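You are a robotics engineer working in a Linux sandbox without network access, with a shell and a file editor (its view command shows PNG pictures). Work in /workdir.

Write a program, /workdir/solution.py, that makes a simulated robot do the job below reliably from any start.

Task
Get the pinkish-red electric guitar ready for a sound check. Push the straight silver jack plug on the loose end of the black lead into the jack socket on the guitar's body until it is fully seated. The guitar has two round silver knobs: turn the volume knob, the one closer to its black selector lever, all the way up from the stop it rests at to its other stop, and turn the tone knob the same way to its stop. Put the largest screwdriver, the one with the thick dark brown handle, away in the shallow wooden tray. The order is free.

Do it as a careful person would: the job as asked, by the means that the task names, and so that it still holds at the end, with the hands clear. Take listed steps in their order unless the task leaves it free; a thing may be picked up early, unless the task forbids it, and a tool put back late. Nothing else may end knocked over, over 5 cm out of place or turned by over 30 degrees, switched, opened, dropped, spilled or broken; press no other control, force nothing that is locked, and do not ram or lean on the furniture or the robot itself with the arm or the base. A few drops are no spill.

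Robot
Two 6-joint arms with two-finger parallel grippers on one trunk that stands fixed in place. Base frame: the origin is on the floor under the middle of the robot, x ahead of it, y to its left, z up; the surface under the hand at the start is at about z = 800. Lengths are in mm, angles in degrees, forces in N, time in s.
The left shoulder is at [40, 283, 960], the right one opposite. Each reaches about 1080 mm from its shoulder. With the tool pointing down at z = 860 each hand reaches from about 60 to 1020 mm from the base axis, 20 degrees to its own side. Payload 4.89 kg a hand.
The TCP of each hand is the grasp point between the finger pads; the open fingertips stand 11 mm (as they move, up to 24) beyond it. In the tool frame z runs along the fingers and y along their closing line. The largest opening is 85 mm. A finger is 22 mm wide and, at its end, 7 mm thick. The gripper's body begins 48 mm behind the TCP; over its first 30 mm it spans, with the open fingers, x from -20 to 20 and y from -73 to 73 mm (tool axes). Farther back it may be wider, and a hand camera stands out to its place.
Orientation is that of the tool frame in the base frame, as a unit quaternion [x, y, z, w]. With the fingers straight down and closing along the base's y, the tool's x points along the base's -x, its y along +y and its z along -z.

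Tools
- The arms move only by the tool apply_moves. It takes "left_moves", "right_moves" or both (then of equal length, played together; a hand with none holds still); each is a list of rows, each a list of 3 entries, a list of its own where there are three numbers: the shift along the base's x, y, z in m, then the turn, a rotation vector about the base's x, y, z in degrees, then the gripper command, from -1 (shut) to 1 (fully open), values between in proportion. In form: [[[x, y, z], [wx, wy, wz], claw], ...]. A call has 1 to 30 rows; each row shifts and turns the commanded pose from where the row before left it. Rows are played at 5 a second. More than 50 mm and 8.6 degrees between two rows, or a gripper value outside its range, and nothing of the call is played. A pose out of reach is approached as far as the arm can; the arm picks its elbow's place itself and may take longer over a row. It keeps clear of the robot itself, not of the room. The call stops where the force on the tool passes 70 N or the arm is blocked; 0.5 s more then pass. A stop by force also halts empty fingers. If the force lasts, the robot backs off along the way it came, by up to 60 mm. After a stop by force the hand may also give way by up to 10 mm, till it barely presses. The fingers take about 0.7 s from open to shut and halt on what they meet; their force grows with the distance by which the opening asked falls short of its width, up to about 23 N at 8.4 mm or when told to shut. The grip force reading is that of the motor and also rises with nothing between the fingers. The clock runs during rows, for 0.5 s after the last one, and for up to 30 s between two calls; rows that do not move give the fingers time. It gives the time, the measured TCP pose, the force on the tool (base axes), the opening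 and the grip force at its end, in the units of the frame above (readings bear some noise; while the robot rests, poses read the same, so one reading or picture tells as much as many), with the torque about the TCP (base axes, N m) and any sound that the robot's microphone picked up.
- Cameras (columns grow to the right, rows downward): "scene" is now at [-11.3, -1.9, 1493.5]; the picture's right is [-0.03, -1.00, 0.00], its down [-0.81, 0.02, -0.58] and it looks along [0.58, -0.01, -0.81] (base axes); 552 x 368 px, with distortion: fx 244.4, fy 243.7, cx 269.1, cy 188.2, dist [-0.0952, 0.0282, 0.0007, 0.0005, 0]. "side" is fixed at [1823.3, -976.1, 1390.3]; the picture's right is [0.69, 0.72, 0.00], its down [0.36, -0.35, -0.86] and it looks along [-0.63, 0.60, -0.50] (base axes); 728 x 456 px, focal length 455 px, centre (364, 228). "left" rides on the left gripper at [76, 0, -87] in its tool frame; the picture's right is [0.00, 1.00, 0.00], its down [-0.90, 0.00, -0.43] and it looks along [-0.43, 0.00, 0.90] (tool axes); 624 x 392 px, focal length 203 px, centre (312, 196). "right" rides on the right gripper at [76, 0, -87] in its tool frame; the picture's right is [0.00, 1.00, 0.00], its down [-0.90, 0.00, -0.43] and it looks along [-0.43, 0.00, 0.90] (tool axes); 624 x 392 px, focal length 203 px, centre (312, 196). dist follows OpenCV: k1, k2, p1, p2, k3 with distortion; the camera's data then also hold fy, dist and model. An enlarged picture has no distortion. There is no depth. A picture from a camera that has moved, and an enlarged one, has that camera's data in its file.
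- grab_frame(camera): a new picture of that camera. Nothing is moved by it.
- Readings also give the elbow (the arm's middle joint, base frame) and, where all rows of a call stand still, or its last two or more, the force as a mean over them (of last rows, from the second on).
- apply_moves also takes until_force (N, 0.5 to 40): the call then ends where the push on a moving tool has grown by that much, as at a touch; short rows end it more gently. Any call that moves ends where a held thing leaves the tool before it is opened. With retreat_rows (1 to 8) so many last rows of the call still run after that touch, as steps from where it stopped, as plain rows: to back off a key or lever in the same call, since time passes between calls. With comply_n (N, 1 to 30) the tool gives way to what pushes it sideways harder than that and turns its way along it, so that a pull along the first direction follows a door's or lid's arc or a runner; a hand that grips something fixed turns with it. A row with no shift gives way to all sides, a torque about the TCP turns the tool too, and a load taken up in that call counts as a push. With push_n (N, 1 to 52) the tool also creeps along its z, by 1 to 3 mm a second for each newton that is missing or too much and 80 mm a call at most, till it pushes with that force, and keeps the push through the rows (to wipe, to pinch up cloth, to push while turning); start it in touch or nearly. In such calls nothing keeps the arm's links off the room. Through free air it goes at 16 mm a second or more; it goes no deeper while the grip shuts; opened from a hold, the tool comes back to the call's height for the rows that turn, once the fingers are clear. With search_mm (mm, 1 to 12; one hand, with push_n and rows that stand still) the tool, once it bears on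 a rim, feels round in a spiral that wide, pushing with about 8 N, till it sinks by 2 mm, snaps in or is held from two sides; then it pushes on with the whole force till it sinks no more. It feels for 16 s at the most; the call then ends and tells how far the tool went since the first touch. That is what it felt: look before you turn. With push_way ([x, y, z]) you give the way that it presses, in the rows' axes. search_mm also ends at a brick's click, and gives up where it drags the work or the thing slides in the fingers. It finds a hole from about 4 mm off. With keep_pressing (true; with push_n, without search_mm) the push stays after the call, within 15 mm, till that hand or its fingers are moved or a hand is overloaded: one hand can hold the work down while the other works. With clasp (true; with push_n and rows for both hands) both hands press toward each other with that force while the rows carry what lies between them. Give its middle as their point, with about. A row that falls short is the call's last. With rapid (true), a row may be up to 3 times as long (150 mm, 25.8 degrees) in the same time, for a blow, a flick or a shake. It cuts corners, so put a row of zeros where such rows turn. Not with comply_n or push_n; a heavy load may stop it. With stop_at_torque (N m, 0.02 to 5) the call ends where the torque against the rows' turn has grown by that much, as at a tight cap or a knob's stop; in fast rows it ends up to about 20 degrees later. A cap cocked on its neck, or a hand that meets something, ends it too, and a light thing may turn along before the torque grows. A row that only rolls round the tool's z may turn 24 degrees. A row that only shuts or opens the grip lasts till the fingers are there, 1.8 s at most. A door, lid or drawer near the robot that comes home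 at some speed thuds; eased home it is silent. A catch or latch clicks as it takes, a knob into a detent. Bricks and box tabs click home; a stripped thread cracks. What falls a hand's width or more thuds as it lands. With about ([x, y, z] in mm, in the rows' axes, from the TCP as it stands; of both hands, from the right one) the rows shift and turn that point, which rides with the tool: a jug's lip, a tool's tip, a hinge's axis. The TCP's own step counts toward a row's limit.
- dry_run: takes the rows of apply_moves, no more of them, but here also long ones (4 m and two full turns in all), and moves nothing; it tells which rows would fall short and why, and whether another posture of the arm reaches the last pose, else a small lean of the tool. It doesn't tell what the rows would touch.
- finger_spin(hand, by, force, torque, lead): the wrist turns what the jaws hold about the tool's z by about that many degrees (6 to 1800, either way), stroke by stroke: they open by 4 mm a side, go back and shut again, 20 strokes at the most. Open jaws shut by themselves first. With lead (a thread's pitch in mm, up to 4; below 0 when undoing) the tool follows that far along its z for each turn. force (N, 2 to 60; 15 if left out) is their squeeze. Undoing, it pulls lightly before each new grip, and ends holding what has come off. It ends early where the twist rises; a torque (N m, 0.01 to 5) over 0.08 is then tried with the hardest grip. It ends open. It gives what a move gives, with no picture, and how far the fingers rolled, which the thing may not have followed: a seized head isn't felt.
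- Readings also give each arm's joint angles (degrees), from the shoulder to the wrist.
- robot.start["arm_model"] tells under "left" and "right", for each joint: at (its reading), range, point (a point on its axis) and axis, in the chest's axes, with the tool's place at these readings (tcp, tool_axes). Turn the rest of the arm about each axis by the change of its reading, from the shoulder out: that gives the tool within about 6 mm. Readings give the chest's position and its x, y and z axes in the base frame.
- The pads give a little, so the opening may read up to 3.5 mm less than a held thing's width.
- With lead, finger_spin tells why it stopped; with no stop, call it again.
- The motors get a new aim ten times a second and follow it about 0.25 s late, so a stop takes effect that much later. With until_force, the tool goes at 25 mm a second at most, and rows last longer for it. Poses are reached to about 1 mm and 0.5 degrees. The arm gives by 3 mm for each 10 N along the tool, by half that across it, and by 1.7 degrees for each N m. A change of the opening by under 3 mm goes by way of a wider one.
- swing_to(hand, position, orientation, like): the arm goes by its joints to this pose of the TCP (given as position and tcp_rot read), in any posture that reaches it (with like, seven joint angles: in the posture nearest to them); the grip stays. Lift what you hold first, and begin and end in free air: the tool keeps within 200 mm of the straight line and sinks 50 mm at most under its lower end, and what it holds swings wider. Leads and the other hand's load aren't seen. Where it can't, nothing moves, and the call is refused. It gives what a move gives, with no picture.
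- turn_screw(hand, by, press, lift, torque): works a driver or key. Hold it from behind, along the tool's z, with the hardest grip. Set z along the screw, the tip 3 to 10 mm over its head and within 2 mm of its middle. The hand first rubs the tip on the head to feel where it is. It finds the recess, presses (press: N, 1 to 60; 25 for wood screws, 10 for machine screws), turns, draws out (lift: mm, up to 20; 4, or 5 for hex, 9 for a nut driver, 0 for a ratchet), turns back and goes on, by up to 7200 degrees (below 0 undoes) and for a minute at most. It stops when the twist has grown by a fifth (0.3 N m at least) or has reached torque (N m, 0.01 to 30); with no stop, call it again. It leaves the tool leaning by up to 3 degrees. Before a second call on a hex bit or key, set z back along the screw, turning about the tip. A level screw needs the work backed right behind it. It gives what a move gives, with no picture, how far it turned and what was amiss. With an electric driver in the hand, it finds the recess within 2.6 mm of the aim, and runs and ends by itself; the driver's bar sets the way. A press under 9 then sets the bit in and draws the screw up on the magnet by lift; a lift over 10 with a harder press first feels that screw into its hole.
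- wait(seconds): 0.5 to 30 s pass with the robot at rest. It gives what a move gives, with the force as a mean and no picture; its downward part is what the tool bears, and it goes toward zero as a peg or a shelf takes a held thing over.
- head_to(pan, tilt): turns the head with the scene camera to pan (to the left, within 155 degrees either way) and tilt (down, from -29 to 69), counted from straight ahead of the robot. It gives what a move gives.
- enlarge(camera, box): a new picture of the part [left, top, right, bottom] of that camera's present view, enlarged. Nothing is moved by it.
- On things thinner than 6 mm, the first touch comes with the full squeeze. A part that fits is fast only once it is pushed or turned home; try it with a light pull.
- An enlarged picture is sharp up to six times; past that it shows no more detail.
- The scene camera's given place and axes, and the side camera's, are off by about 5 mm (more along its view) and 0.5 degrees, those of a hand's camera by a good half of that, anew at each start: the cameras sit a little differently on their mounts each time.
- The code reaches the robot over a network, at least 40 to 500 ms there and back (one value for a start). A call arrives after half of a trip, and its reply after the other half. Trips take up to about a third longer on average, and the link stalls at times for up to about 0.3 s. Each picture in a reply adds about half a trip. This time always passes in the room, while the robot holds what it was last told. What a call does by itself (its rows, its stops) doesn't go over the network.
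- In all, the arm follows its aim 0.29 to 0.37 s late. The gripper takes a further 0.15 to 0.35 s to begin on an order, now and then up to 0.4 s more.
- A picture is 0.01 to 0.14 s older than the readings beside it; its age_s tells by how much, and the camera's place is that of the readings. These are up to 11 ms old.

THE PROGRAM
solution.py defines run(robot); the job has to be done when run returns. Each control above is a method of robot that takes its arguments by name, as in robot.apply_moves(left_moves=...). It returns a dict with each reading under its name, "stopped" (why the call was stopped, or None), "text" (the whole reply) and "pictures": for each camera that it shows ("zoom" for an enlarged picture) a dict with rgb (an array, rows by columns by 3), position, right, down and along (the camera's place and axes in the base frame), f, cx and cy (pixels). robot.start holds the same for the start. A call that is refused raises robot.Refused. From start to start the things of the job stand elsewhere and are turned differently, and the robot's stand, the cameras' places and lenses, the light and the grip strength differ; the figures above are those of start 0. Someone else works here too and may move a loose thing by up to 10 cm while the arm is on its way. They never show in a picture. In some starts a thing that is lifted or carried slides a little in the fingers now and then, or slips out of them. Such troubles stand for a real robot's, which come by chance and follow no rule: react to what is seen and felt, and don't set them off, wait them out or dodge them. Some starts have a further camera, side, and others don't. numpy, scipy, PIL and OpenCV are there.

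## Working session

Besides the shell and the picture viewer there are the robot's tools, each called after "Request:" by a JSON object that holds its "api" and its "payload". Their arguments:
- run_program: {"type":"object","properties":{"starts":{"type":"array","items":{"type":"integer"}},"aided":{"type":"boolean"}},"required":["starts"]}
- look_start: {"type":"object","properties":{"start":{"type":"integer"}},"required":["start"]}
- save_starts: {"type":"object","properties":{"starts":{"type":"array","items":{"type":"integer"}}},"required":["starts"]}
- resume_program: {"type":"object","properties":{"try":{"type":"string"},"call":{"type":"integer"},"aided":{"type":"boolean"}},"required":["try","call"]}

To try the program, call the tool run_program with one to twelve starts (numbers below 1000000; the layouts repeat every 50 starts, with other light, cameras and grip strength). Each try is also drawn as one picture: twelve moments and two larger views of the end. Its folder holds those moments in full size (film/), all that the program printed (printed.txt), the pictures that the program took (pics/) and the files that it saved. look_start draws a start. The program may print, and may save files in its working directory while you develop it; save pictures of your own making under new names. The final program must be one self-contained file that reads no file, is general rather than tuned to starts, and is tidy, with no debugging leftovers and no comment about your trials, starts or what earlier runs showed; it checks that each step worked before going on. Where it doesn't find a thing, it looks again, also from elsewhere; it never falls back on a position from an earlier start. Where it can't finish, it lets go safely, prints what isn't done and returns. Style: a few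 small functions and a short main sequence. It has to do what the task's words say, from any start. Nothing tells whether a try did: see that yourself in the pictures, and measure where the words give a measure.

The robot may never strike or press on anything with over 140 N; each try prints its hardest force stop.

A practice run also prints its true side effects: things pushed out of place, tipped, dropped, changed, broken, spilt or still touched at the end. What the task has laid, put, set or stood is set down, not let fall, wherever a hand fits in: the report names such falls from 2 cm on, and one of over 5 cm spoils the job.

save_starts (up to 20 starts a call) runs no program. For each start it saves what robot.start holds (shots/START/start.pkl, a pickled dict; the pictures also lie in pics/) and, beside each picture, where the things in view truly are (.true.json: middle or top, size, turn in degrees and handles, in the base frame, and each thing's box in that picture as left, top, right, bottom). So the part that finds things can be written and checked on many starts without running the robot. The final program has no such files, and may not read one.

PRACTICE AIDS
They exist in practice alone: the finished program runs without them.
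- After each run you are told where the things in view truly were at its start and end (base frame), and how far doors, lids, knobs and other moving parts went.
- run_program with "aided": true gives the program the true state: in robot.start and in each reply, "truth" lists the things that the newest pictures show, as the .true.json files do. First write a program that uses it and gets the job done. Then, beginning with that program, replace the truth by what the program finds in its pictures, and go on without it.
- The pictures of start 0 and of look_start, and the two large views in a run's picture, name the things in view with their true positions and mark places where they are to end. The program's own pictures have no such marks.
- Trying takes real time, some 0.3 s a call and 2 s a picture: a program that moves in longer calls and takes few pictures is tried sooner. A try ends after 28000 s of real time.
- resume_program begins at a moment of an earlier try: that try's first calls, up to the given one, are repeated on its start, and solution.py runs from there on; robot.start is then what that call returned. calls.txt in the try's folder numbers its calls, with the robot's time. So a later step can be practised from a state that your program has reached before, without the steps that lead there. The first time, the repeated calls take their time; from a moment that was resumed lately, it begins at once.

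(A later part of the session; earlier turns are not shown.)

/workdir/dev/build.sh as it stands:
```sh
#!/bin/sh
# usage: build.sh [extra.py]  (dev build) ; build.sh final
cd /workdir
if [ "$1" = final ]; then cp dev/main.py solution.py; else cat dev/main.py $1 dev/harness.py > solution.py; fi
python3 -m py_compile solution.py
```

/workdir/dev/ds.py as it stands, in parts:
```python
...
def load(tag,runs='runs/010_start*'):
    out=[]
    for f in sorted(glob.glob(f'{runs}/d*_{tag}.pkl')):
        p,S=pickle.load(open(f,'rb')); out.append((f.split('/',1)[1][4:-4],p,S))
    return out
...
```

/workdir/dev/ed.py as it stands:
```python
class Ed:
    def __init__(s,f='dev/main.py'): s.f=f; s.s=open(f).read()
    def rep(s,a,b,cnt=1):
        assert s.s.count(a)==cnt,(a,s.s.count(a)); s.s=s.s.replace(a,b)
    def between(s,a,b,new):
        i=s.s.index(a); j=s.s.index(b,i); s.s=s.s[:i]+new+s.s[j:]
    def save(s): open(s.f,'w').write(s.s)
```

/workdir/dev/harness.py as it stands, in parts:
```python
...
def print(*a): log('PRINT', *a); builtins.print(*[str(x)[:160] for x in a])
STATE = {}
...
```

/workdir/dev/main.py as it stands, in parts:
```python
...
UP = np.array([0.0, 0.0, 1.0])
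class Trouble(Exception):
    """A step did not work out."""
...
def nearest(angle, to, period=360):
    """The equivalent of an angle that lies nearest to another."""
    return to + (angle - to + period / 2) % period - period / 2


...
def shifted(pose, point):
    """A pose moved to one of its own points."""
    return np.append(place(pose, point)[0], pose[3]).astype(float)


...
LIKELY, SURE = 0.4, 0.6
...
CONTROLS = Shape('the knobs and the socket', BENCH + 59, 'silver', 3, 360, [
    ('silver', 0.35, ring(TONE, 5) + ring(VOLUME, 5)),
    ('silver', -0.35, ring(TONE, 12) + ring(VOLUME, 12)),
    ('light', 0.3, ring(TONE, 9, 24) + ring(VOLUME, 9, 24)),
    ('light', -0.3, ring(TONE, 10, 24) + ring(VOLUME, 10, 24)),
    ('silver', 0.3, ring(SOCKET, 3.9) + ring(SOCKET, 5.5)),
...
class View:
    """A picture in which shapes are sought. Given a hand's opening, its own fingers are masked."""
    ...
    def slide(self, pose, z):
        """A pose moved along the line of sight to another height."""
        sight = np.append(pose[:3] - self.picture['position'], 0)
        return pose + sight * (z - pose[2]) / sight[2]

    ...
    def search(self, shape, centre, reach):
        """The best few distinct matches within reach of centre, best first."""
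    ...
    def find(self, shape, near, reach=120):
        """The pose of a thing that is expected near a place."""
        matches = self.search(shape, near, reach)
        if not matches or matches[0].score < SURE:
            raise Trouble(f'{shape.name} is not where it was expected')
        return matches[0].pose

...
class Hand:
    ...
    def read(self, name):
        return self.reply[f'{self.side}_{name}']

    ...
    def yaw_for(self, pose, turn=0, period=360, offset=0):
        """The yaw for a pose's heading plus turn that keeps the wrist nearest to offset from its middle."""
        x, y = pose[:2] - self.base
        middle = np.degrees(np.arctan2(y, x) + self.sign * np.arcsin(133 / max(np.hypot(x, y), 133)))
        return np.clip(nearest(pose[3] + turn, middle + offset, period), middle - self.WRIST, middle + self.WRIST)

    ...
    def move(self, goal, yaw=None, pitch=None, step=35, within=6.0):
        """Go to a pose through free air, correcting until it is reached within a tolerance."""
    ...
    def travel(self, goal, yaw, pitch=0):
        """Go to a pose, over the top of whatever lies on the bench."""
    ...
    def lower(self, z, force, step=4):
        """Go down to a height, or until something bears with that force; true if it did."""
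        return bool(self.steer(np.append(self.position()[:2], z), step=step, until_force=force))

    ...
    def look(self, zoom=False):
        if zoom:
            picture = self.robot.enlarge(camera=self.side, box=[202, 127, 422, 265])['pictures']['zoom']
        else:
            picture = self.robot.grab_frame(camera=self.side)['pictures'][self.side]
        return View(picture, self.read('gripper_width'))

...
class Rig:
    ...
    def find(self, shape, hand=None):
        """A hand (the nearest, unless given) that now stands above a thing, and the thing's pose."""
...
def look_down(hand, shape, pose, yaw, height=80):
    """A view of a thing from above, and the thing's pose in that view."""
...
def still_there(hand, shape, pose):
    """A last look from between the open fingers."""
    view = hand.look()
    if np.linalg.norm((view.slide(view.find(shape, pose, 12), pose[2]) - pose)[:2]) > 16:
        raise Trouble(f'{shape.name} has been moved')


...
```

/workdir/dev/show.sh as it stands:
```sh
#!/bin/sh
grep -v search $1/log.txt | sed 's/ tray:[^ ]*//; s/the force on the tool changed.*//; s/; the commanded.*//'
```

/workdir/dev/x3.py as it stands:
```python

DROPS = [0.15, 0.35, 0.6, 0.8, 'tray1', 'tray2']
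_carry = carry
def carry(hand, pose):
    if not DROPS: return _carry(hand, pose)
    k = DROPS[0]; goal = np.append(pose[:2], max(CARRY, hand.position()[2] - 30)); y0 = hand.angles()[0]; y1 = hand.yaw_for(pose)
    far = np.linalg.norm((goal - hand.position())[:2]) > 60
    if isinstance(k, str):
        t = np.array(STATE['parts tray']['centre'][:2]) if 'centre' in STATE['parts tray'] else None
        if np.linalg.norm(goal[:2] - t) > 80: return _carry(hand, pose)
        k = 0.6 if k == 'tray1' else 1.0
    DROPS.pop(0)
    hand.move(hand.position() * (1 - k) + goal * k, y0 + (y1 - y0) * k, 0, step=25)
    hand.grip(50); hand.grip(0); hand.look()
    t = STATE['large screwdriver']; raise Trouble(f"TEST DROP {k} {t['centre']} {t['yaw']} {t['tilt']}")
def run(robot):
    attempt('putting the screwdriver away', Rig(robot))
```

```bash
cd /workdir; for s in 31 32; do grep "MEASURE\|PRINT\|e screwd\|large sc 1" runs/019_start$s/log.txt | cut -c1-170 | sed 's/plug:.*sd:/sd:/'; done | head -70
python3 - <<'E'
import re
s=open('/workdir/dev/x3.py').read()
s=s.replace("DROPS = [0.15, 0.35, 0.6, 0.8, 'tray1', 'tray2']","DROPS = ['tray1', 'tray2', 'tray3']")
s=s.replace("t = np.array(STATE['parts tray']['centre'][:2]) if 'centre' in STATE['parts tray'] else None","t = np.array(STATE['parts tray'].get('centre', STATE['parts tray'].get('top'))[:2])")
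s=s.replace("k = 0.6 if k == 'tray1' else 1.0","k = {'tray1': 0.6, 'tray2': 0.85, 'tray3': 1.0}[k]")
open('/workdir/dev/x3.py','w').write(s)
E
grep -o '"name": "parts tray"[^}]*}' shots/3/pics/000_scene.true.json | head -3; dev/build.sh dev/x3.py
```

```text
   search large sc 120 0.91[823.4,-339.8,817.0,22.2] 0.91[823.4,-339.8,817.0,22.2] 1.0s
   search large sc 120 0.94[822.2,-340.8,817.0,22.4] 0.67[801.6,-348.9,817.0,202.9] 1.0s
   search large sc 120 0.83[836.7,-326.6,817.0,22.1] 0.83[836.7,-326.6,817.0,22.1] 0.6s
   MEASURE the large screwdriver [828.9, -334.3, 817.0, 22.3]  sd:[870,-318,817]/24/13 v0 t150
   search large sc 12 0.86[838.1,-327.5,817.0,22.8] 0.63[816.2,-334.8,817.0,204.9] 0.5s
PRINT While putting the screwdriver away: TEST DROP 0.15 [818.0, -279.0, 831.0] 24.0 15
   search large sc 120 0.90[766.0,-300.0,817.0,22.8] 0.90[766.0,-300.0,817.0,22.8] 1.1s
   search large sc 120 0.98[768.2,-301.9,817.0,22.6] 0.70[748.4,-310.2,817.0,203.8] 1.0s
   search large sc 120 0.94[780.9,-289.8,836.0,23.6] 0.92[780.4,-288.2,835.3,22.6] 1.2s
   MEASURE the large screwdriver [777.9, -294.4, 843.0, 23.1]  sd:[818,-279,831]/24/15 v0 t150
   search large sc 12 0.95[781.7,-289.8,834.3,23.5] 0.66[761.2,-298.0,834.1,205.1] 0.3s
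PRINT While putting the screwdriver away: TEST DROP 0.35 [723.0, -209.0, 817.0] 15.0 45
   search large sc 120 0.78[673.3,-224.7,817.0,14.4] 0.62[695.1,-219.7,845.9,14.4] 1.1s
   search large sc 120 0.84[672.9,-225.0,817.0,14.3] 0.84[672.9,-225.0,817.0,14.3] 1.1s
   search large sc 120 0.74[690.2,-212.3,817.0,14.2] 0.58[668.5,-217.7,817.0,194.6] 0.8s
   MEASURE the large screwdriver [680.6, -219.3, 817.0, 14.2]  sd:[723,-209,817]/15/45 v0 t150
   search large sc 12 0.67[691.3,-212.5,817.0,14.2] 0.58[669.3,-218.1,817.0,194.6] 0.6s
PRINT While putting the screwdriver away: TEST DROP 0.6 [606.0, -123.0, 837.0] 33.0 46
   search large sc 120 0.72[557.8,-154.8,817.0,33.4] 0.61[568.9,-147.9,817.0,33.7] 0.5s
   search large sc 120 0.83[561.0,-155.3,817.0,32.2] 0.73[578.1,-144.7,837.0,32.5] 1.0s
   search large sc 120 0.83[572.3,-140.5,841.8,33.1] 0.73[592.0,-126.3,817.0,32.9] 0.8s
   MEASURE the large screwdriver [570.8, -145.1, 847.0, 32.6]  sd:[606,-123,837]/33/46 tray:[455,218,820]/168/0 v0 t150
   search large sc 12 0.82[572.6,-138.1,839.1,32.0] 0.60[554.1,-150.0,839.1,212.4] 0.5s
PRINT While putting the screwdriver away: TEST DROP 0.8 [548.0, -76.0, 817.0] 44.0 45
   search large sc 120 0.85[513.7,-114.1,817.0,43.7] 0.65[519.9,-109.2,862.7,43.3] 1.2s
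   search large sc 120 0.87[512.7,-115.3,817.0,43.9] 0.65[527.1,-101.1,840.8,43.9] 1.3s
   search large sc 120 0.77[520.3,-94.7,817.0,42.7] 0.77[520.3,-94.7,817.0,42.7] 1.6s
   MEASURE the large screwdriver [516.2, -106.0, 817.0, 43.3]  sd:[548,-76,817]/44/45 tray:[455,218,820]/168/0 v0 t150
   search large sc 12 0.78[521.6,-94.1,817.0,43.0] 0.59[505.0,-109.6,817.0,223.6] 0.5s
PRINT While putting the screwdriver away: stopped in row 5 (right hand): the held thing left the tool; the commanded pose is now the measured one
   search large sc 120 0.93[510.9,-108.9,817.0,43.5] 0.79[513.1,-110.4,817.0,44.8] 1.0s
   search large sc 120 0.93[510.4,-110.2,817.0,43.7] 0.70[512.0,-111.0,817.0,39.4] 1.0s
   search large sc 120 0.87[518.8,-91.8,817.0,44.0] 0.87[518.8,-91.8,817.0,44.0] 1.1s
   MEASURE the large screwdriver [514.2, -101.8, 817.0, 43.9]  sd:[545,-71,817]/43/77 tray:[455,218,820]/168/0 v0 t150
   search large sc 12 0.86[519.4,-91.0,817.0,44.2] 0.65[503.2,-107.2,817.0,224.1] 0.5s
    attempt('putting the screwdriver away', Rig(robot))
   search large sc 120 0.82[873.4,-238.1,817.0,23.1] 0.82[873.4,-238.1,817.0,23.1] 1.1s
   search large sc 120 0.91[872.6,-239.1,817.0,22.7] 0.72[868.6,-241.8,817.0,23.2] 1.1s
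   search large sc 120 0.83[885.5,-230.7,817.0,22.4] 0.83[885.4,-230.6,817.0,22.4] 0.6s
   MEASURE the large screwdriver [878.5, -235.1, 817.0, 22.6]  sd:[920,-218,817]/24/13 v0 t150
   search large sc 12 0.78[888.5,-230.4,817.0,23.0] 0.54[867.0,-238.0,817.0,202.7] 0.4s
PRINT While putting the screwdriver away: TEST DROP 0.15 [865.0, -191.0, 817.0] 17.0 45
   search large sc 120 0.71[816.1,-204.8,817.0,16.5] 0.71[816.1,-204.8,817.0,16.5] 0.9s
   search large sc 120 0.76[814.9,-206.2,817.0,17.2] 0.76[814.9,-206.2,817.0,17.2] 1.3s
   search large sc 120 0.64[829.7,-197.4,817.0,15.2] 0.64[829.8,-197.4,817.0,15.2] 1.1s
   MEASURE the large screwdriver [821.7, -202.0, 817.0, 16.2]  sd:[865,-191,817]/17/45 v0 t150
   search large sc 12 0.65[832.5,-198.4,817.0,15.9] 0.50[810.2,-202.5,817.0,194.1] 0.7s
PRINT While putting the screwdriver away: TEST DROP 0.35 [758.0, -153.0, 817.0] 19.0 13
   search large sc 120 0.77[710.0,-169.6,817.0,18.2] 0.75[710.6,-169.5,817.0,18.1] 1.0s
   search large sc 120 0.89[709.1,-169.8,817.0,18.2] 0.89[709.1,-169.8,817.0,18.2] 1.3s
   search large sc 120 0.78[722.4,-162.4,817.0,17.6] 0.62[702.7,-169.3,817.0,200.3] 1.2s
   MEASURE the large screwdriver [715.2, -166.4, 817.0, 17.9]  sd:[758,-153,817]/19/13 v0 t150
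   search large sc 12 0.72[725.5,-162.4,817.0,18.1] 0.58[703.4,-168.4,817.0,199.7] 0.4s
PRINT While putting the screwdriver away: TEST DROP 0.6 [631.0, -79.0, 817.0] 6.0 167
   search large sc 120 0.79[593.2,-81.8,817.0,6.0] 0.79[593.2,-81.9,817.0,6.1] 0.5s
   search large sc 120 0.65[595.4,-79.4,817.0,4.9] 0.62[608.9,-78.9,817.0,5.3] 1.0s
   search large sc 120 0.85[579.4,-86.5,817.0,6.2] 0.85[579.4,-86.4,817.0,6.2] 0.6s
   MEASURE the large screwdriver [588.0, -82.8, 817.0, 5.5]  sd:[631,-79,817]/6/167 tray:[518,180,820]/-180/0 v0 t150
   search large sc 12 0.62[597.6,-81.6,817.0,5.9] 0.51[575.3,-82.8,817.0,183.4] 0.5s
PRINT While putting the screwdriver away: TEST DROP 0.8 [560.0, -184.0, 817.0] -4.0 103
   search large sc 120 0.83[522.8,-178.4,817.0,355.4] 0.83[522.9,-178.4,817.0,-4.6] 1.1s
   search large sc 120 0.66[524.6,-177.9,817.0,-4.4] 0.59[540.2,-177.8,817.0,353.7] 1.1s
   search large sc 120 0.93[507.9,-180.2,817.0,-4.7] 0.93[507.9,-180.2,817.0,-4.7] 0.9s
   MEASURE the large screwdriver [517.0, -178.9, 817.0, -4.5]  sd:[560,-184,817]/-4/103 tray:[518,180,820]/-180/0 v0 t150
   search large sc 12 0.44[556.0,-196.5,817.0,177.4] 0.41[567.6,-197.2,817.0,357.2] 0.6s
PRINT While putting the screwdriver away: the large screwdriver is not where it was expected
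   search large sc 120 0.85[583.2,-200.8,817.0,355.4] 0.85[583.2,-200.8,817.0,-4.6] 1.1s
   search large sc 120 0.68[586.8,-200.6,817.0,355.5] 0.56[564.7,-199.6,817.0,177.4] 1.1s
   search large sc 120 0.92[569.6,-202.7,817.0,-4.0] 0.92[569.6,-202.8,817.0,-3.9] 1.2s
   MEASURE the large screwdriver [578.8, -201.6, 817.0, 355.8]  sd:[622,-206,817]/-4/103 v0 t150
"name": "parts tray", "top": [455.0, 378.0, 804.0], "size": [174.0, 254.0], "yaw": 88.0}
```

```bash
cd /workdir; cat > dev/t13.py <<'E'
import sys; sys.path.insert(0,'dev')
import pickle,glob,numpy as np,cv2,json
import main as M
from multiprocessing import Pool
np.set_printoptions(suppress=True,linewidth=200)
def truth(S):
    t=S['straight jack plug']; s=S['large screwdriver']
    return {'plug':M.shifted(np.r_[t['centre'],t['yaw']-90],(-7,0,0)),'sd':M.shifted(np.r_[s['centre'],s['yaw']],(-42,0,0))}
def go(f):
    p,S=pickle.load(open(f,'rb'))
    if p['f']>250 or p['position'][2]<1020: return []
    v=M.View(p,85); T=truth(S); out=[]
    c=p['position']+np.array(p['along'])*(p['position'][2]-810)/-p['along'][2]
    for k,shape in (('plug',M.PLUG),('sd',M.SCREWDRIVER)):
        for m in v.search(shape,np.r_[c[:2],shape.height],260):
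            if np.linalg.norm((m.pose-T[k])[:2])>70 and m.score>0.4: out.append((round(float(m.score),2),k,f[5:-4],np.round(m.pose-[*T['sd'][:2],0,0]).tolist()))
    return out
if __name__=='__main__':
    F=sorted(glob.glob('runs/01[5689]_*/d*_home_in.pkl')+glob.glob('runs/019_*/d*_look_down.pkl'))[::2]
    R=sorted(sum(Pool(2).map(go,F),[]),reverse=True)
    for k in ('plug','sd'):
        for r in [r for r in R if r[1]==k][:8]: print(r)
E
time python3 dev/t13.py
```

```text
(0.59, 'plug', '016_start25/d070_home_in', [13.0, -40.0, 806.0, 27.0])
(0.59, 'plug', '016_start23/d019_home_in', [24.0, -33.0, 806.0, 25.0])
(0.59, 'plug', '015_start22/d019_home_in', [22.0, -32.0, 806.0, 26.0])
(0.58, 'plug', '016_start27/d019_home_in', [22.0, -37.0, 806.0, 26.0])
(0.57, 'plug', '019_start32/d019_look_down', [19.0, -33.0, 806.0, 25.0])
(0.57, 'plug', '019_start31/d086_look_down', [170.0, -153.0, 806.0, 27.0])
(0.57, 'plug', '019_start31/d019_look_down', [19.0, -37.0, 806.0, 26.0])
(0.56, 'plug', '015_start20/d019_home_in', [18.0, -36.0, 806.0, 27.0])
(0.61, 'sd', '016_start25/d070_home_in', [156.0, 0.0, 817.0, 117.0])
(0.57, 'sd', '016_start27/d019_home_in', [161.0, 1.0, 817.0, 114.0])
(0.55, 'sd', '016_start25/d019_home_in', [163.0, 0.0, 817.0, 120.0])
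(0.51, 'sd', '016_start25/d070_home_in', [134.0, 30.0, 817.0, 117.0])
(0.51, 'sd', '016_start25/d045_home_in', [163.0, -10.0, 817.0, 115.0])
(0.5, 'sd', '016_start29/d019_home_in', [168.0, -1.0, 817.0, 126.0])
(0.5, 'sd', '016_start25/d045_home_in', [151.0, 12.0, 817.0, 293.0])
(0.46, 'sd', '016_start25/d019_home_in', [154.0, 17.0, 817.0, 293.0])
real	0m55.168s
user	1m39.305s
sys	0m1.349s
```

```bash
cd /workdir; cat > /tmp/e.py <<'E'
import sys; sys.path.insert(0,'dev')
from ed import Ed
e=Ed()
e.rep("LIKELY, SURE = 0.4, 0.6\n","LIKELY, FAIR, SURE = 0.4, 0.5, 0.6   # scores: worth a closer look, enough to keep track of a thing, enough to know it\n")
e.rep("def find(self, shape, near, reach=120):","def find(self, shape, near, reach=120, least=FAIR):")
e.rep("matches[0].score < SURE:","matches[0].score < least:")
e.between('def look_down(','def still_there(','''def close_look(hand, shape, pose, yaw):
    """A view of a thing from close above it, and the thing's pose in that view."""
    hand.opening = hand.OPEN
    hand.move(pose[:3] + 80 * UP, yaw, 0)
    view = hand.look(zoom=shape is CONTROLS)
    return view, view.find(shape, pose, 45)


def measure(hand, shape, guess):
    """The mean of two opposite views is free of the error in the camera's mounting; their parallax gives the height."""
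    hand.opening = hand.OPEN
    hand.travel(guess[:3] + 160 * UP, hand.yaw_for(guess, 0, 180, -90))
    pose = hand.look().find(shape, guess, least=SURE)
    looks = [close_look(hand, shape, pose, hand.yaw_for(pose, 0, 180, offset)) for offset in (-90, 90)]
    pairs = [[view.slide(seen, shape.height + rise) for view, seen in looks] for rise in range(-16, 70, 2)]
    first, second = min(pairs, key=lambda pair: np.linalg.norm((pair[1] - pair[0])[:2]))
    second[3] = nearest(second[3], first[3])
    if np.linalg.norm((second - first)[:2]) > 18 or abs(second[3] - first[3]) > 8:
        raise Trouble(f'two views of {shape.name} disagree')
    pose = (first + second) / 2
    if shape is CONTROLS or pose[2] < shape.height + 22:
        pose[2] = shape.height
    return pose


''')
e.rep("look_down(hand, CONTROLS, controls, yaw)","close_look(hand, CONTROLS, controls, yaw)")
e.rep("> 16:\n        raise Trouble(f'{shape.name} has been moved')","> 18:\n        raise Trouble(f'{shape.name} has been moved')")
e.rep('''    hand.move(grasp + 22 * UP, yaw, pitch, within=1.5)
''','''    if hand.lower(grasp[2] + 22, 6, step=5):
        raise Trouble('something is in the way of the fingers')
    hand.move(grasp + 22 * UP, yaw, pitch, within=1.5)
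''')
e.save()
E
python3 /tmp/e.py; dev/build.sh dev/x3.py; grep -n "read_pointer(hand, controls, knob, yaw):" -A6 dev/main.py; grep -h "pointer\|knobs an 30" runs/016_start24/log.txt | head -8 | cut -c1-100
```

```text
511:def read_pointer(hand, controls, knob, yaw):
512-    view, seen = close_look(hand, CONTROLS, controls, yaw)
513-    if np.linalg.norm((seen - controls)[:2]) > 7:
514-        raise Trouble('the guitar has been moved')
515-    return view.pointer(seen, knob)
516-
517-
   search knobs an 30 1.04[718.1,18.2,859.0,331.0] 0.79[746.6,2.1,859.0,150.1] 1.6s
   search knobs an 30 0.95[722.2,16.4,859.0,331.1] 0.73[750.3,0.8,859.0,326.8] 1.2s
   search knobs an 30 0.95[722.1,16.5,859.0,331.1] 0.72[750.0,1.0,859.0,320.8] 2.4s
   pointer 90.0
   search knobs an 30 0.94[722.0,16.4,859.0,331.0] 0.72[750.1,0.8,859.0,326.9] 2.6s
   pointer 88.0
   search knobs an 30 0.95[722.0,16.6,859.0,331.0] 0.72[750.0,1.2,859.0,326.7] 1.4s
   pointer 292.0
```

```bash
cd /workdir; sed -i 's/if np.linalg.norm((seen - controls)\[:2\]) > 7:/if np.linalg.norm((seen - controls)[:2]) > 14:/' dev/main.py; dev/build.sh dev/x3.py
```

```text
(no output)
```

Request:
{"api": "run_program", "payload": {"starts": [33,34], "aided": true}}

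```text
start 33: the program ran to its end; ended at 263 s after 139 calls; force stops 0; side effects: driver big was dropped, not set down; large screwdriver was let fall 7 cm into its place; picture: runs/020_start33/film.png
truly, at the start (base frame, mm): straight jack plug middle [602.0, -350.0, 806.0], turned -90.0 degrees; electric guitar middle [1116.0, -148.0, 829.0], turned -30.0 degrees; guitar volume knob middle [748.0, -49.0, 853.0], turned to 0.0 degrees (shut 0.0, open 300.0); guitar tone knob middle [720.0, -33.0, 853.0], turned to 150.0 degrees (shut 0.0, open 300.0); large screwdriver middle [870.0, -268.0, 817.0], turned 24.0 degrees; parts tray top [474.0, 344.0, 804.0], turned -2.0 degrees; narrow slotted bit middle [712.0, -448.0, 807.0], turned -107.0 degrees; small cross-head bit middle [726.0, -453.0, 807.0], turned -107.0 degrees; bit case clasp middle [774.0, -348.0, 815.0], turned to -0.0 degrees (shut 90.0, open 0.0); wide slotted bit middle [741.0, -457.0, 807.0], turned -107.0 degrees; bit case lid middle [761.0, -391.0, 805.0], turned to 0.0 degrees (shut 180.0, open 0.0); hex key middle [520.0, 304.0, 806.0], turned 1.0 degrees; bit case middle [740.0, -459.0, 809.0], turned -107.0 degrees; parts tray middle [474.0, 344.0, 820.0], turned -2.0 degrees; large cross-head bit middle [755.0, -461.0, 807.0], turned -107.0 degrees; hex bit middle [769.0, -466.0, 807.0], turned -107.0 degrees
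truly, at the end (base frame, mm): straight jack plug middle [602.0, -350.0, 806.0], turned -90.0 degrees; electric guitar middle [1116.0, -148.0, 829.0], turned -30.0 degrees; guitar volume knob middle [748.0, -49.0, 853.0], turned to 0.0 degrees (shut 0.0, open 300.0); guitar tone knob middle [720.0, -33.0, 853.0], turned to 150.0 degrees (shut 0.0, open 300.0); large screwdriver middle [476.0, 344.0, 821.0], turned 88.0 degrees; parts tray top [474.0, 344.0, 804.0], turned -2.0 degrees; parts tray middle [474.0, 344.0, 820.0], turned -2.0 degrees; hex key middle [520.0, 304.0, 806.0], turned 1.0 degrees; ash test board middle [740.0, 570.0, 821.0], turned 0.0 degrees; volume pot on its jig middle [720.0, -720.0, 816.0], turned -90.0 degrees; narrow slotted bit middle [712.0, -448.0, 807.0], turned -107.0 degrees; small cross-head bit middle [726.0, -453.0, 807.0], turned -107.0 degrees; bit case middle [740.0, -459.0, 809.0], turned -107.0 degrees; wide slotted bit middle [741.0, -457.0, 807.0], turned -107.0 degrees; large cross-head bit middle [755.0, -461.0, 807.0], turned -107.0 degrees
truly, parts that move: guitar volume knob turns from 0 (shut) to 300 (open) degrees: 0 at the start, 0 to 0 on the way, 0 at the end; guitar tone knob turns from 0 (shut) to 300 (open) degrees: 150 at the start, 150 to 150 on the way, 150 at the end; bit case clasp turns from 90 (shut) to 0 (open) degrees: -0 at the start, -0 to -0 on the way, -0 at the end; bit case lid turns from 180 (shut) to 0 (open) degrees: 0 at the start, 0 to 0 on the way, 0 at the end; diagonal pliers handle turns from 0 (shut) to -24 (open) degrees: 0 at the start, 0 to 0 on the way, 0 at the end; tuner key slides from 0 (shut) to 2 (open) mm: -0 at the start, -0 to -0 on the way, -0 at the end; pickup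 selector switch turns from -28 (shut) to 28 (open) degrees: -28 at the start, -28 to -28 on the way, -28 at the end
While putting the screwdriver away: TEST DROP 0.6 [497.0, 177.0, 836.0] 64.0 17
While putting the screwdriver away: TEST DROP 0.85 [492.0, 353.0, 821.0] 87.0 103
While putting the screwdriver away: TEST DROP 1.0 [463.0, 378.0, 832.0] 91.0 102

start 34: the program ran to its end; ended at 305 s after 140 calls; force stops 0; side effects: none; picture: runs/020_start34/film.png
truly, at the start (base frame, mm): straight jack plug middle [552.0, -350.0, 806.0], turned -90.0 degrees; electric guitar middle [1066.0, -148.0, 829.0], turned -30.0 degrees; guitar volume knob middle [698.0, -49.0, 853.0], turned to 0.0 degrees (shut 0.0, open 300.0); guitar tone knob middle [670.0, -33.0, 853.0], turned to 150.0 degrees (shut 0.0, open 300.0); large screwdriver middle [820.0, -268.0, 817.0], turned 24.0 degrees; parts tray top [429.0, 306.0, 804.0], turned 10.0 degrees; narrow slotted bit middle [662.0, -448.0, 807.0], turned -107.0 degrees; small cross-head bit middle [676.0, -453.0, 807.0], turned -107.0 degrees; bit case clasp middle [724.0, -348.0, 815.0], turned to -0.0 degrees (shut 90.0, open 0.0); bit case lid middle [711.0, -391.0, 805.0], turned to 0.0 degrees (shut 180.0, open 0.0); wide slotted bit middle [690.0, -457.0, 807.0], turned -107.0 degrees; bit case middle [690.0, -459.0, 809.0], turned -107.0 degrees; large cross-head bit middle [705.0, -461.0, 807.0], turned -107.0 degrees; hex bit middle [719.0, -466.0, 807.0], turned -107.0 degrees; hex key middle [483.0, 277.0, 806.0], turned 13.0 degrees; diagonal pliers middle [792.0, -328.0, 805.0], turned -131.0 degrees
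truly, at the end (base frame, mm): straight jack plug middle [552.0, -350.0, 806.0], turned -90.0 degrees; electric guitar middle [1066.0, -148.0, 829.0], turned -30.0 degrees; guitar volume knob middle [698.0, -49.0, 853.0], turned to 0.0 degrees (shut 0.0, open 300.0); guitar tone knob middle [670.0, -33.0, 853.0], turned to 150.0 degrees (shut 0.0, open 300.0); large screwdriver middle [430.0, 306.0, 821.0], turned -81.0 degrees; parts tray top [429.0, 306.0, 804.0], turned 10.0 degrees; parts tray middle [429.0, 306.0, 820.0], turned 10.0 degrees; hex key middle [479.0, 277.0, 806.0], turned 13.0 degrees; pickup spring middle [425.0, 430.0, 806.0], turned 82.0 degrees; volume pot on its jig middle [670.0, -720.0, 816.0], turned -90.0 degrees; narrow slotted bit middle [662.0, -448.0, 807.0], turned -107.0 degrees; small cross-head bit middle [676.0, -453.0, 807.0], turned -107.0 degrees; bit case middle [690.0, -459.0, 809.0], turned -107.0 degrees; wide slotted bit middle [690.0, -457.0, 807.0], turned -107.0 degrees; ash test board middle [690.0, 570.0, 821.0], turned 0.0 degrees; large cross-head bit middle [705.0, -461.0, 807.0], turned -107.0 degrees
truly, parts that move: guitar volume knob turns from 0 (shut) to 300 (open) degrees: 0 at the start, 0 to 0 on the way, 0 at the end; guitar tone knob turns from 0 (shut) to 300 (open) degrees: 150 at the start, 150 to 150 on the way, 150 at the end; bit case clasp turns from 90 (shut) to 0 (open) degrees: -0 at the start, -0 to -0 on the way, -0 at the end; bit case lid turns from 180 (shut) to 0 (open) degrees: 0 at the start, 0 to 0 on the way, 0 at the end; pickup selector switch turns from -28 (shut) to 28 (open) degrees: -28 at the start, -28 to -28 on the way, -28 at the end; diagonal pliers handle turns from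 0 (shut) to -24 (open) degrees: 0 at the start, 0 to 0 on the way, 0 at the end; tuner key slides from 0 (shut) to 2 (open) mm: -0 at the start, -0 to -0 on the way, -0 at the end
While putting the screwdriver away: TEST DROP 0.6 [549.0, 126.0, 817.0] 28.0 77
While putting the screwdriver away: TEST DROP 0.85 [473.0, 234.0, 835.0] -72.0 9
While putting the screwdriver away: TEST DROP 1.0 [459.0, 265.0, 833.0] -91.0 102
```

```bash
cd /workdir; grep -v "head_view\| 260 " runs/020_start33/log.txt | tail -62 | cut -c1-200 | sed 's/plug:[^ ]* //; s/ v0 t150//; s/ tray:[^ ]*//'; ls runs/020_start33 | grep -v pkl
```

```text
   MEASURE the large screwdriver [478.1, 138.3, 839.0, 64.4]  sd:[497,177,836]/64/17
58 l move<pick_screwdriver t117 [477.9,136.9,920.4] F[-0.1,-0.1,0.4] Mz0.01 w47.2/0.1 
59 l move<pick_screwdriver t118 [478.2,139.1,889.0] F[-0.6,0.0,0.4] Mz0.03 w47.2/0.0 
   search large sc 12 0.90[480.5,138.5,837.0,64.9] 0.63[470.4,118.9,838.6,247.9] 0.6s
61 l lower<pick_screwdriver t122 [478.0,139.2,826.9] F[1.4,1.1,0.5] Mz0.0 w47.2/0.1 
62 l grip<pick_screwdriver t124 [477.9,139.2,826.8] F[0.3,0.1,-0.6] Mz-0.03 w33.4/23.3  sd:[497,177,836]/64/16
63 l move<pick_screwdriver t125 [478.8,138.6,899.8] F[0.2,0.0,-1.4] Mz-0.02 w33.4/23.1  sd:[497,176,910]/64/17
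64 l move<carry t128 [465.2,304.9,898.2] F[-0.4,-0.3,-1.9] Mz0.02 w33.4/23.0  sd:[470,347,907]/84/16
65 l grip<carry t129 [465.2,305.0,898.3] F[-0.2,0.1,-0.1] Mz0.0 w50.6/0.1  sd:[491,353,821]/87/100
66 l grip<carry t131 [465.2,305.0,898.3] F[-0.4,-0.3,-0.4] Mz0.0 w0.1/17.1  sd:[492,353,821]/87/103
PRINT While putting the screwdriver away: TEST DROP 0.85 [492.0, 353.0, 821.0] 87.0 103
68 l grip<let_go t132 [465.2,305.0,898.3] F[0.1,-0.1,0.2] Mz-0.01 w12.0/0.1 
69 l rise<park t133 [466.8,303.5,949.1] F[0.1,-1.1,0.3] Mz0.05 w12.0/0.1 
70 l move<travel t137 [448.4,602.1,1102.3] F[0.1,0.7,0.1] Mz0.02 w85.5/0.0 
71 l move<travel t138 [450.8,599.7,1099.8] F[0.9,-0.2,0.6] Mz0.02 w85.5/0.1 
84 l move<travel t162 [490.9,307.5,975.8] F[-0.2,0.1,0.4] Mz0.01 w85.5/0.1 
85 l move<travel t163 [488.6,307.8,976.8] F[-0.4,0.6,0.2] Mz0.0 w85.5/0.1 
   search large sc 120 0.90[488.4,305.3,817.0,87.7] 0.90[488.4,305.3,817.0,87.8] 1.1s
87 l move<close_look t166 [487.5,304.6,898.8] F[0.1,-0.2,0.7] Mz0.01 w85.5/0.0 
   search large sc 45 0.90[489.0,302.1,817.0,87.7] 0.90[489.0,302.1,817.0,87.7] 1.0s
89 l move<close_look t173 [487.3,304.5,894.8] F[-0.8,0.1,0.1] Mz0.0 w85.5/0.2 
   search large sc 45 0.85[491.5,317.0,817.0,87.5] 0.85[491.5,317.0,817.0,87.5] 1.2s
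   MEASURE the large screwdriver [489.9, 308.9, 817.0, 87.6]  sd:[492,353,821]/87/103
91 l move<pick_screwdriver t176 [489.1,309.8,897.6] F[-0.7,-0.8,0.8] Mz0.01 w47.0/0.0 
92 l move<pick_screwdriver t176 [490.6,308.6,866.6] F[0.0,-0.4,-0.1] Mz0.01 w47.0/0.0 
   search large sc 12 0.84[490.8,318.8,817.0,87.2] 0.61[490.9,295.4,817.0,269.7] 0.5s
94 l lower<pick_screwdriver t180 [489.4,308.3,828.4] F[0.3,0.1,0.1] Mz-0.01 w47.0/0.1 
95 l grip<pick_screwdriver t182 [489.8,308.5,828.5] F[-0.1,0.0,-0.6] Mz-0.01 w32.9/23.0  sd:[493,353,821]/87/103
96 l move<pick_screwdriver t183 [490.8,308.1,900.1] F[-0.3,0.3,-0.6] Mz-0.04 w32.9/22.4  sd:[493,353,893]/87/103
97 l move<carry t184 [463.0,335.1,899.1] F[-0.1,0.0,-1.4] Mz0.0 w32.9/23.1  sd:[465,380,891]/87/103
98 l grip<carry t186 [463.1,335.1,899.2] F[0.1,0.4,0.2] Mz0.02 w49.6/0.0  sd:[463,378,832]/91/102
99 l grip<carry t187 [463.1,335.1,899.2] F[0.0,-0.3,-0.7] Mz0.01 w0.0/17.8 
PRINT While putting the screwdriver away: TEST DROP 1.0 [463.0, 378.0, 832.0] 91.0 102
101 l grip<let_go t189 [463.1,335.1,899.2] F[0.8,-0.4,0.5] Mz0.01 w12.0/0.0 
102 l rise<park t190 [462.0,334.5,950.9] F[0.3,-1.4,0.0] Mz-0.02 w12.0/0.0 
103 l move<travel t194 [452.5,598.5,1097.6] F[0.1,-0.3,-0.3] Mz-0.02 w84.9/0.1 
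104 l move<travel t195 [449.4,600.3,1100.8] F[0.0,0.1,-0.1] Mz0.0 w84.9/0.1 
117 l move<travel t226 [465.9,334.1,978.5] F[-0.2,-0.7,1.1] Mz-0.02 w84.9/0.1 
118 l move<travel t227 [466.6,335.4,977.6] F[0.1,0.1,-0.8] Mz0.01 w84.9/0.0 
   search large sc 120 0.91[461.2,327.4,817.0,91.8] 0.65[462.1,306.4,817.0,270.7] 1.3s
120 l move<close_look t229 [460.6,328.9,898.4] F[-0.7,0.6,-0.2] Mz0.02 w84.9/0.0 
   search large sc 45 0.93[464.2,324.4,817.0,92.2] 0.93[464.1,324.3,817.0,92.1] 1.0s
122 l move<close_look t236 [461.8,324.8,893.9] F[0.1,0.2,0.1] Mz0.01 w84.9/0.1 
   search large sc 45 0.83[465.1,335.8,836.9,91.6] 0.83[465.1,335.8,836.8,91.6] 2.0s
   MEASURE the large screwdriver [464.3, 334.7, 839.0, 91.9]  sd:[463,378,832]/91/102
124 l move<pick_screwdriver t239 [464.0,334.2,918.4] F[-0.3,1.1,0.6] Mz0.02 w46.7/0.1 
125 l move<pick_screwdriver t240 [463.7,335.0,889.7] F[0.3,-0.2,0.1] Mz-0.01 w46.7/0.1 
   search large sc 12 0.91[464.2,337.2,834.7,91.5] 0.64[464.8,315.1,835.0,272.6] 0.5s
127 l lower<pick_screwdriver t244 [463.8,336.1,829.2] F[-0.8,0.0,-0.6] Mz-0.04 w46.7/0.1 
128 l grip<pick_screwdriver t246 [463.8,336.0,829.2] F[0.0,-0.1,0.1] Mz-0.01 w33.1/22.7 
129 l move<pick_screwdriver t248 [462.5,334.8,901.3] F[0.5,-0.2,-0.7] Mz-0.03 w33.1/22.5  sd:[462,376,904]/91/103
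130 l move<carry t249 [464.6,334.2,899.2] F[0.4,-0.5,-0.9] Mz-0.02 w33.1/22.8  sd:[467,376,902]/87/102
   search tray 120 0.87[476.5,344.2,800.0,87.3] 0.87[476.7,344.0,800.0,87.4] 1.3s
132 l move<carry t251 [476.8,342.0,900.5] F[-0.6,-0.6,-0.8] Mz0.0 w33.1/23.0  sd:[479,383,903]/87/102
   search tray 120 0.88[474.0,343.8,800.0,88.6] 0.78[472.5,266.4,800.0,88.3] 1.3s
134 l move<carry t254 [471.5,301.9,900.4] F[0.0,-1.1,-1.6] Mz-0.01 w33.1/22.4  sd:[473,343,903]/88/103
135 l lower<set_down t258 [474.1,301.7,827.2] F[1.8,-1.1,0.0] Mz-0.01 w33.1/22.8  sd:[476,344,828]/88/102 stopped in row 18 (left hand): the 
136 l grip<set_down t259 [474.1,301.6,827.2] F[-0.2,0.2,0.2] Mz-0.01 w47.7/0.0  sd:[476,344,821]/88/103
137 l rise<set_down t262 [473.0,302.0,999.1] F[0.0,0.1,-0.2] Mz-0.05 w47.7/0.1 
138 l move<stow_screwdriver t263 [473.7,341.5,997.1] F[-0.4,0.0,-0.4] Mz-0.02 w47.7/0.2 
   search large sc 120 0.90[476.4,301.0,817.0,88.0] 0.90[476.4,301.0,817.0,88.0] 1.6s
   search tray 120 0.89[475.4,343.2,800.0,87.9] 0.89[475.4,343.2,800.0,87.9] 1.6s
calls.txt
film
film.png
log.txt
pics
printed.txt
solution.py
```

```bash
cd /workdir; ls runs | wc -l; for f in runs/*/log.txt; do grep -H -B2 "left the tool\|has slipped" $f | grep -v "search\|^--" | cut -c1-210 | sed 's/^runs\///; s/log.txt//; s/F\[[^ ]* Mz[^ ]* //; s/ v[0-9]* t[0-9]*//; s/ tray:[^ ]*//' ; done | tail -60
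```

```text
57
009_start7/-r gri t 13.0 [782.4, -334.7, 828.2] [24.0, -0.0] Fz -0.1 w 33.3 28.9 | plug:[552, -400, 806]/-90/90 sd:[820, -318, 817]/24/12 107, 820]/180/0 gtr:[1066, -198, 829]/-30/0 []
009_start7/-r go  t 14.7 [781.2, -335.9, 900.7] [24.0, -0.0] Fz -1.0 w 33.3 29.6 | plug:[552, -400, 806]/-90/90 sd:[819, -319, 889]/24/12 107, 820]/180/0 gtr:[1066, -198, 829]/-30/0 []
009_start7/:r go  t 17.1 [668.3, -203.6, 900.3] [46.0, -0.0] Fz 0.2 w 0.1 22.1 | plug:[552, -400, 806]/-90/90 sd:[755, -241, 833]/35/15 107, 820]/180/0 gtr:[1066, -198, 829]/-30/0 ['stopp
010_start9/-r gri t 20.8 [831.7, -235.3, 828.1] [24.0, 0.0] Fz 0.2 w 33.1 43.4 | plug:[602, -300, 806]/-90/90 sd:[870, -218, 817]/24/13 416, 820]/-93/0 gtr:[1116, -98, 829]/-30/0 []
010_start9/-r go  t 22.5 [832.3, -235.0, 900.0] [24.0, 0.0] Fz -0.2 w 0.0 1.9 | plug:[602, -300, 806]/-90/90 sd:[876, -217, 817]/23/13 416, 820]/-93/0 gtr:[1116, -98, 829]/-30/0 []
010_start9/:r go  t 23.4 [831.6, -235.0, 898.6] [24.0, 1.0] Fz -1.2 w 0.0 30.1 | plug:[602, -300, 806]/-90/90 sd:[876, -217, 817]/23/13 416, 820]/-93/0 gtr:[1116, -98, 829]/-30/0 ['stoppe
010_start9/-r go  t 40.4 [499.6, -115.9, 900.1] [60.0, 0.0] Fz -0.6 w 33.3 44.3 | plug:[602, -300, 806]/-90/90 sd:[520, -79, 889]/61/12 416, 820]/-93/0 gtr:[1116, -98, 829]/-30/0 []
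010_start9/-r go  t 41.4 [498.6, -115.6, 899.8] [60.0, 0.0] Fz -0.7 w 33.3 43.8 | plug:[602, -300, 806]/-90/90 sd:[519, -79, 888]/61/12 416, 820]/-93/0 gtr:[1116, -98, 829]/-30/0 []
010_start9/:r go  t 43.9 [497.3, -116.5, 859.4] [60.0, 0.0] Fz -0.3 w 0.0 32.1 | plug:[602, -300, 806]/-90/90 sd:[521, -76, 817]/59/13 416, 820]/-93/0 gtr:[1116, -98, 829]/-30/0 ['stopped
010_start9/-l gri t 62.4 [498.1, -110.1, 827.3] [59.0, 0.0] Fz 0.3 w 33.1 44.4 | plug:[602, -300, 806]/-90/90 sd:[519, -74, 817]/59/13 416, 820]/-93/0 gtr:[1116, -98, 829]/-30/0 []
010_start9/-l go  t 64.1 [498.9, -113.7, 898.5] [59.0, 0.0] Fz 0.5 w 0.0 27.8 | plug:[602, -300, 806]/-90/90 sd:[520, -73, 817]/59/13 416, 820]/-93/0 gtr:[1116, -98, 829]/-30/0 []
010_start9/:l go  t 64.9 [499.0, -113.2, 898.2] [59.0, 0.0] Fz -0.4 w 0.0 32.4 | plug:[602, -300, 806]/-90/90 sd:[520, -73, 817]/59/13 416, 820]/-93/0 gtr:[1116, -98, 829]/-30/0 ['stopped
013_start3/-132 r grip<pick_plug t570 [610.7,-292.7,825.1] w12.8/29.7  plug:[595,-288,807]/-108/90 sd:[456,374,821]/-2/13
013_start3/-133 r move<pick_plug t572 [610.9,-293.9,885.0] w1.7/1.7  plug:[577,-287,807]/-103/90 sd:[456,374,821]/-2/13
013_start3/:134 r move<pick_plug t573 [609.1,-293.3,896.3] w0.0/24.0  stopped in row 3 (right hand): the held thing left the tool; the commanded pose is now the
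013_start3/-  File "solution.py", line 268, in move
013_start3/-    raise Trouble(self.reply['stopped'])
013_start3/:<run_path>.Trouble: stopped in row 3 (right hand): the held thing left the tool; the commanded pose is now the measured one
014_start20/-175 r grip<pick_plug t366 [570.3,-401.2,824.8] w12.9/33.4  plug:[552,-401,806]/-89/90 sd:[427,50,821]/90/13
014_start20/-176 r move<pick_plug t367 [569.8,-402.4,884.7] w12.9/0.1  plug:[547,-399,807]/-89/90 sd:[427,50,821]/90/13
014_start20/:177 r move<pick_plug t368 [569.5,-403.8,900.1] w0.1/25.9  stopped in row 3 (right hand): the held thing left the tool; the commanded pose is now the
014_start20/:PRINT While plugging the lead in: stopped in row 3 (right hand): the held thing left the tool; the commanded pose is now the measured one
016_start25/-25 r grip<pick_screwdriver t53 [834.0,-282.5,827.3] w33.3/19.5  plug:[602,-350,806]/-90/90 sd:[869,-266,817]/24/12
016_start25/-26 r move<pick_screwdriver t54 [833.6,-282.8,898.8] w0.0/15.7  plug:[602,-350,806]/-90/90 sd:[876,-267,817]/21/13
016_start25/:PRINT While putting the screwdriver away: the large screwdriver has slipped out
016_start25/:27 r move<rise t55 [834.0,-282.8,897.8] w0.0/16.2  stopped in row 1 (right hand): the held thing left the tool; the commanded pose is now the
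016_start25/:PRINT While putting the screwdriver away: stopped in row 1 (right hand): the held thing left the tool; the commanded pose is now the measured one
016_start25/-50 r lower<pick_screwdriver t106 [840.6,-279.9,826.6] w47.0/0.0 
016_start25/-51 r grip<pick_screwdriver t107 [840.6,-279.9,826.9] w33.2/19.5  plug:[602,-350,806]/-90/90 sd:[876,-266,817]/21/13
016_start25/:52 r move<pick_screwdriver t110 [840.8,-279.4,898.7] w0.2/16.2  plug:[602,-350,806]/-90/90 sd:[878,-259,817]/27/13 stopped in row 5 (right hand): the he
016_start25/:PRINT While putting the screwdriver away: stopped in row 5 (right hand): the held thing left the tool; the commanded pose is now the measured one
017_start23/-79 r grip<pick_plug t209 [727.7,-214.3,824.8] w12.7/42.4  plug:[704,-207,806]/-106/90 sd:[920,-318,817]/24/13
017_start23/-80 r move<pick_plug t211 [727.2,-214.6,884.3] w0.1/31.4  plug:[701,-207,807]/-103/90 sd:[920,-318,817]/24/13
017_start23/:PRINT While plugging the lead in: the jack plug has slipped out
018_start23/-174 r grip<pick_plug t452 [670.2,-394.4,825.0] w12.8/41.6  plug:[654,-393,807]/-96/90 sd:[920,-318,817]/24/13
018_start23/-175 r move<pick_plug t454 [668.9,-393.9,884.2] w0.0/34.4  plug:[644,-391,807]/-97/90 sd:[920,-318,817]/24/13
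018_start23/:PRINT While plugging the lead in: the jack plug has slipped out
018_start23/-395 r grip<pick_plug t1035 [715.1,-70.8,868.1] w12.8/42.0  plug:[716,-71,850]/-114/90 sd:[920,-318,817]/24/13
018_start23/-396 r move<pick_plug t1036 [714.5,-70.1,926.2] w12.8/41.5  plug:[715,-70,908]/-114/90 sd:[920,-318,817]/24/13
018_start23/:397 r move<pick_plug t1039 [715.9,-71.3,1015.4] w0.0/33.1  plug:[709,-69,850]/-113/90 sd:[920,-318,817]/24/13 stopped in row 5 (
018_start23/:PRINT While plugging the lead in: stopped in row 5 (right hand): the held thing left the tool; the commanded pose is now the measured one
019_start31/-161 r lower<pick_screwdriver t312 [516.9,-106.1,828.0] w46.6/0.1 
019_start31/-162 r grip<pick_screwdriver t315 [516.8,-106.1,828.1] w34.4/39.8 
019_start31/:163 r move<pick_screwdriver t317 [516.6,-105.7,899.8] w0.0/31.3  plug:[602,-400,806]/-90/90 sd:[545,-71,817]/43/77 stopped in ro
019_start31/:PRINT While putting the screwdriver away: stopped in row 5 (right hand): the held thing left the tool; the commanded pose is now the measured one
```

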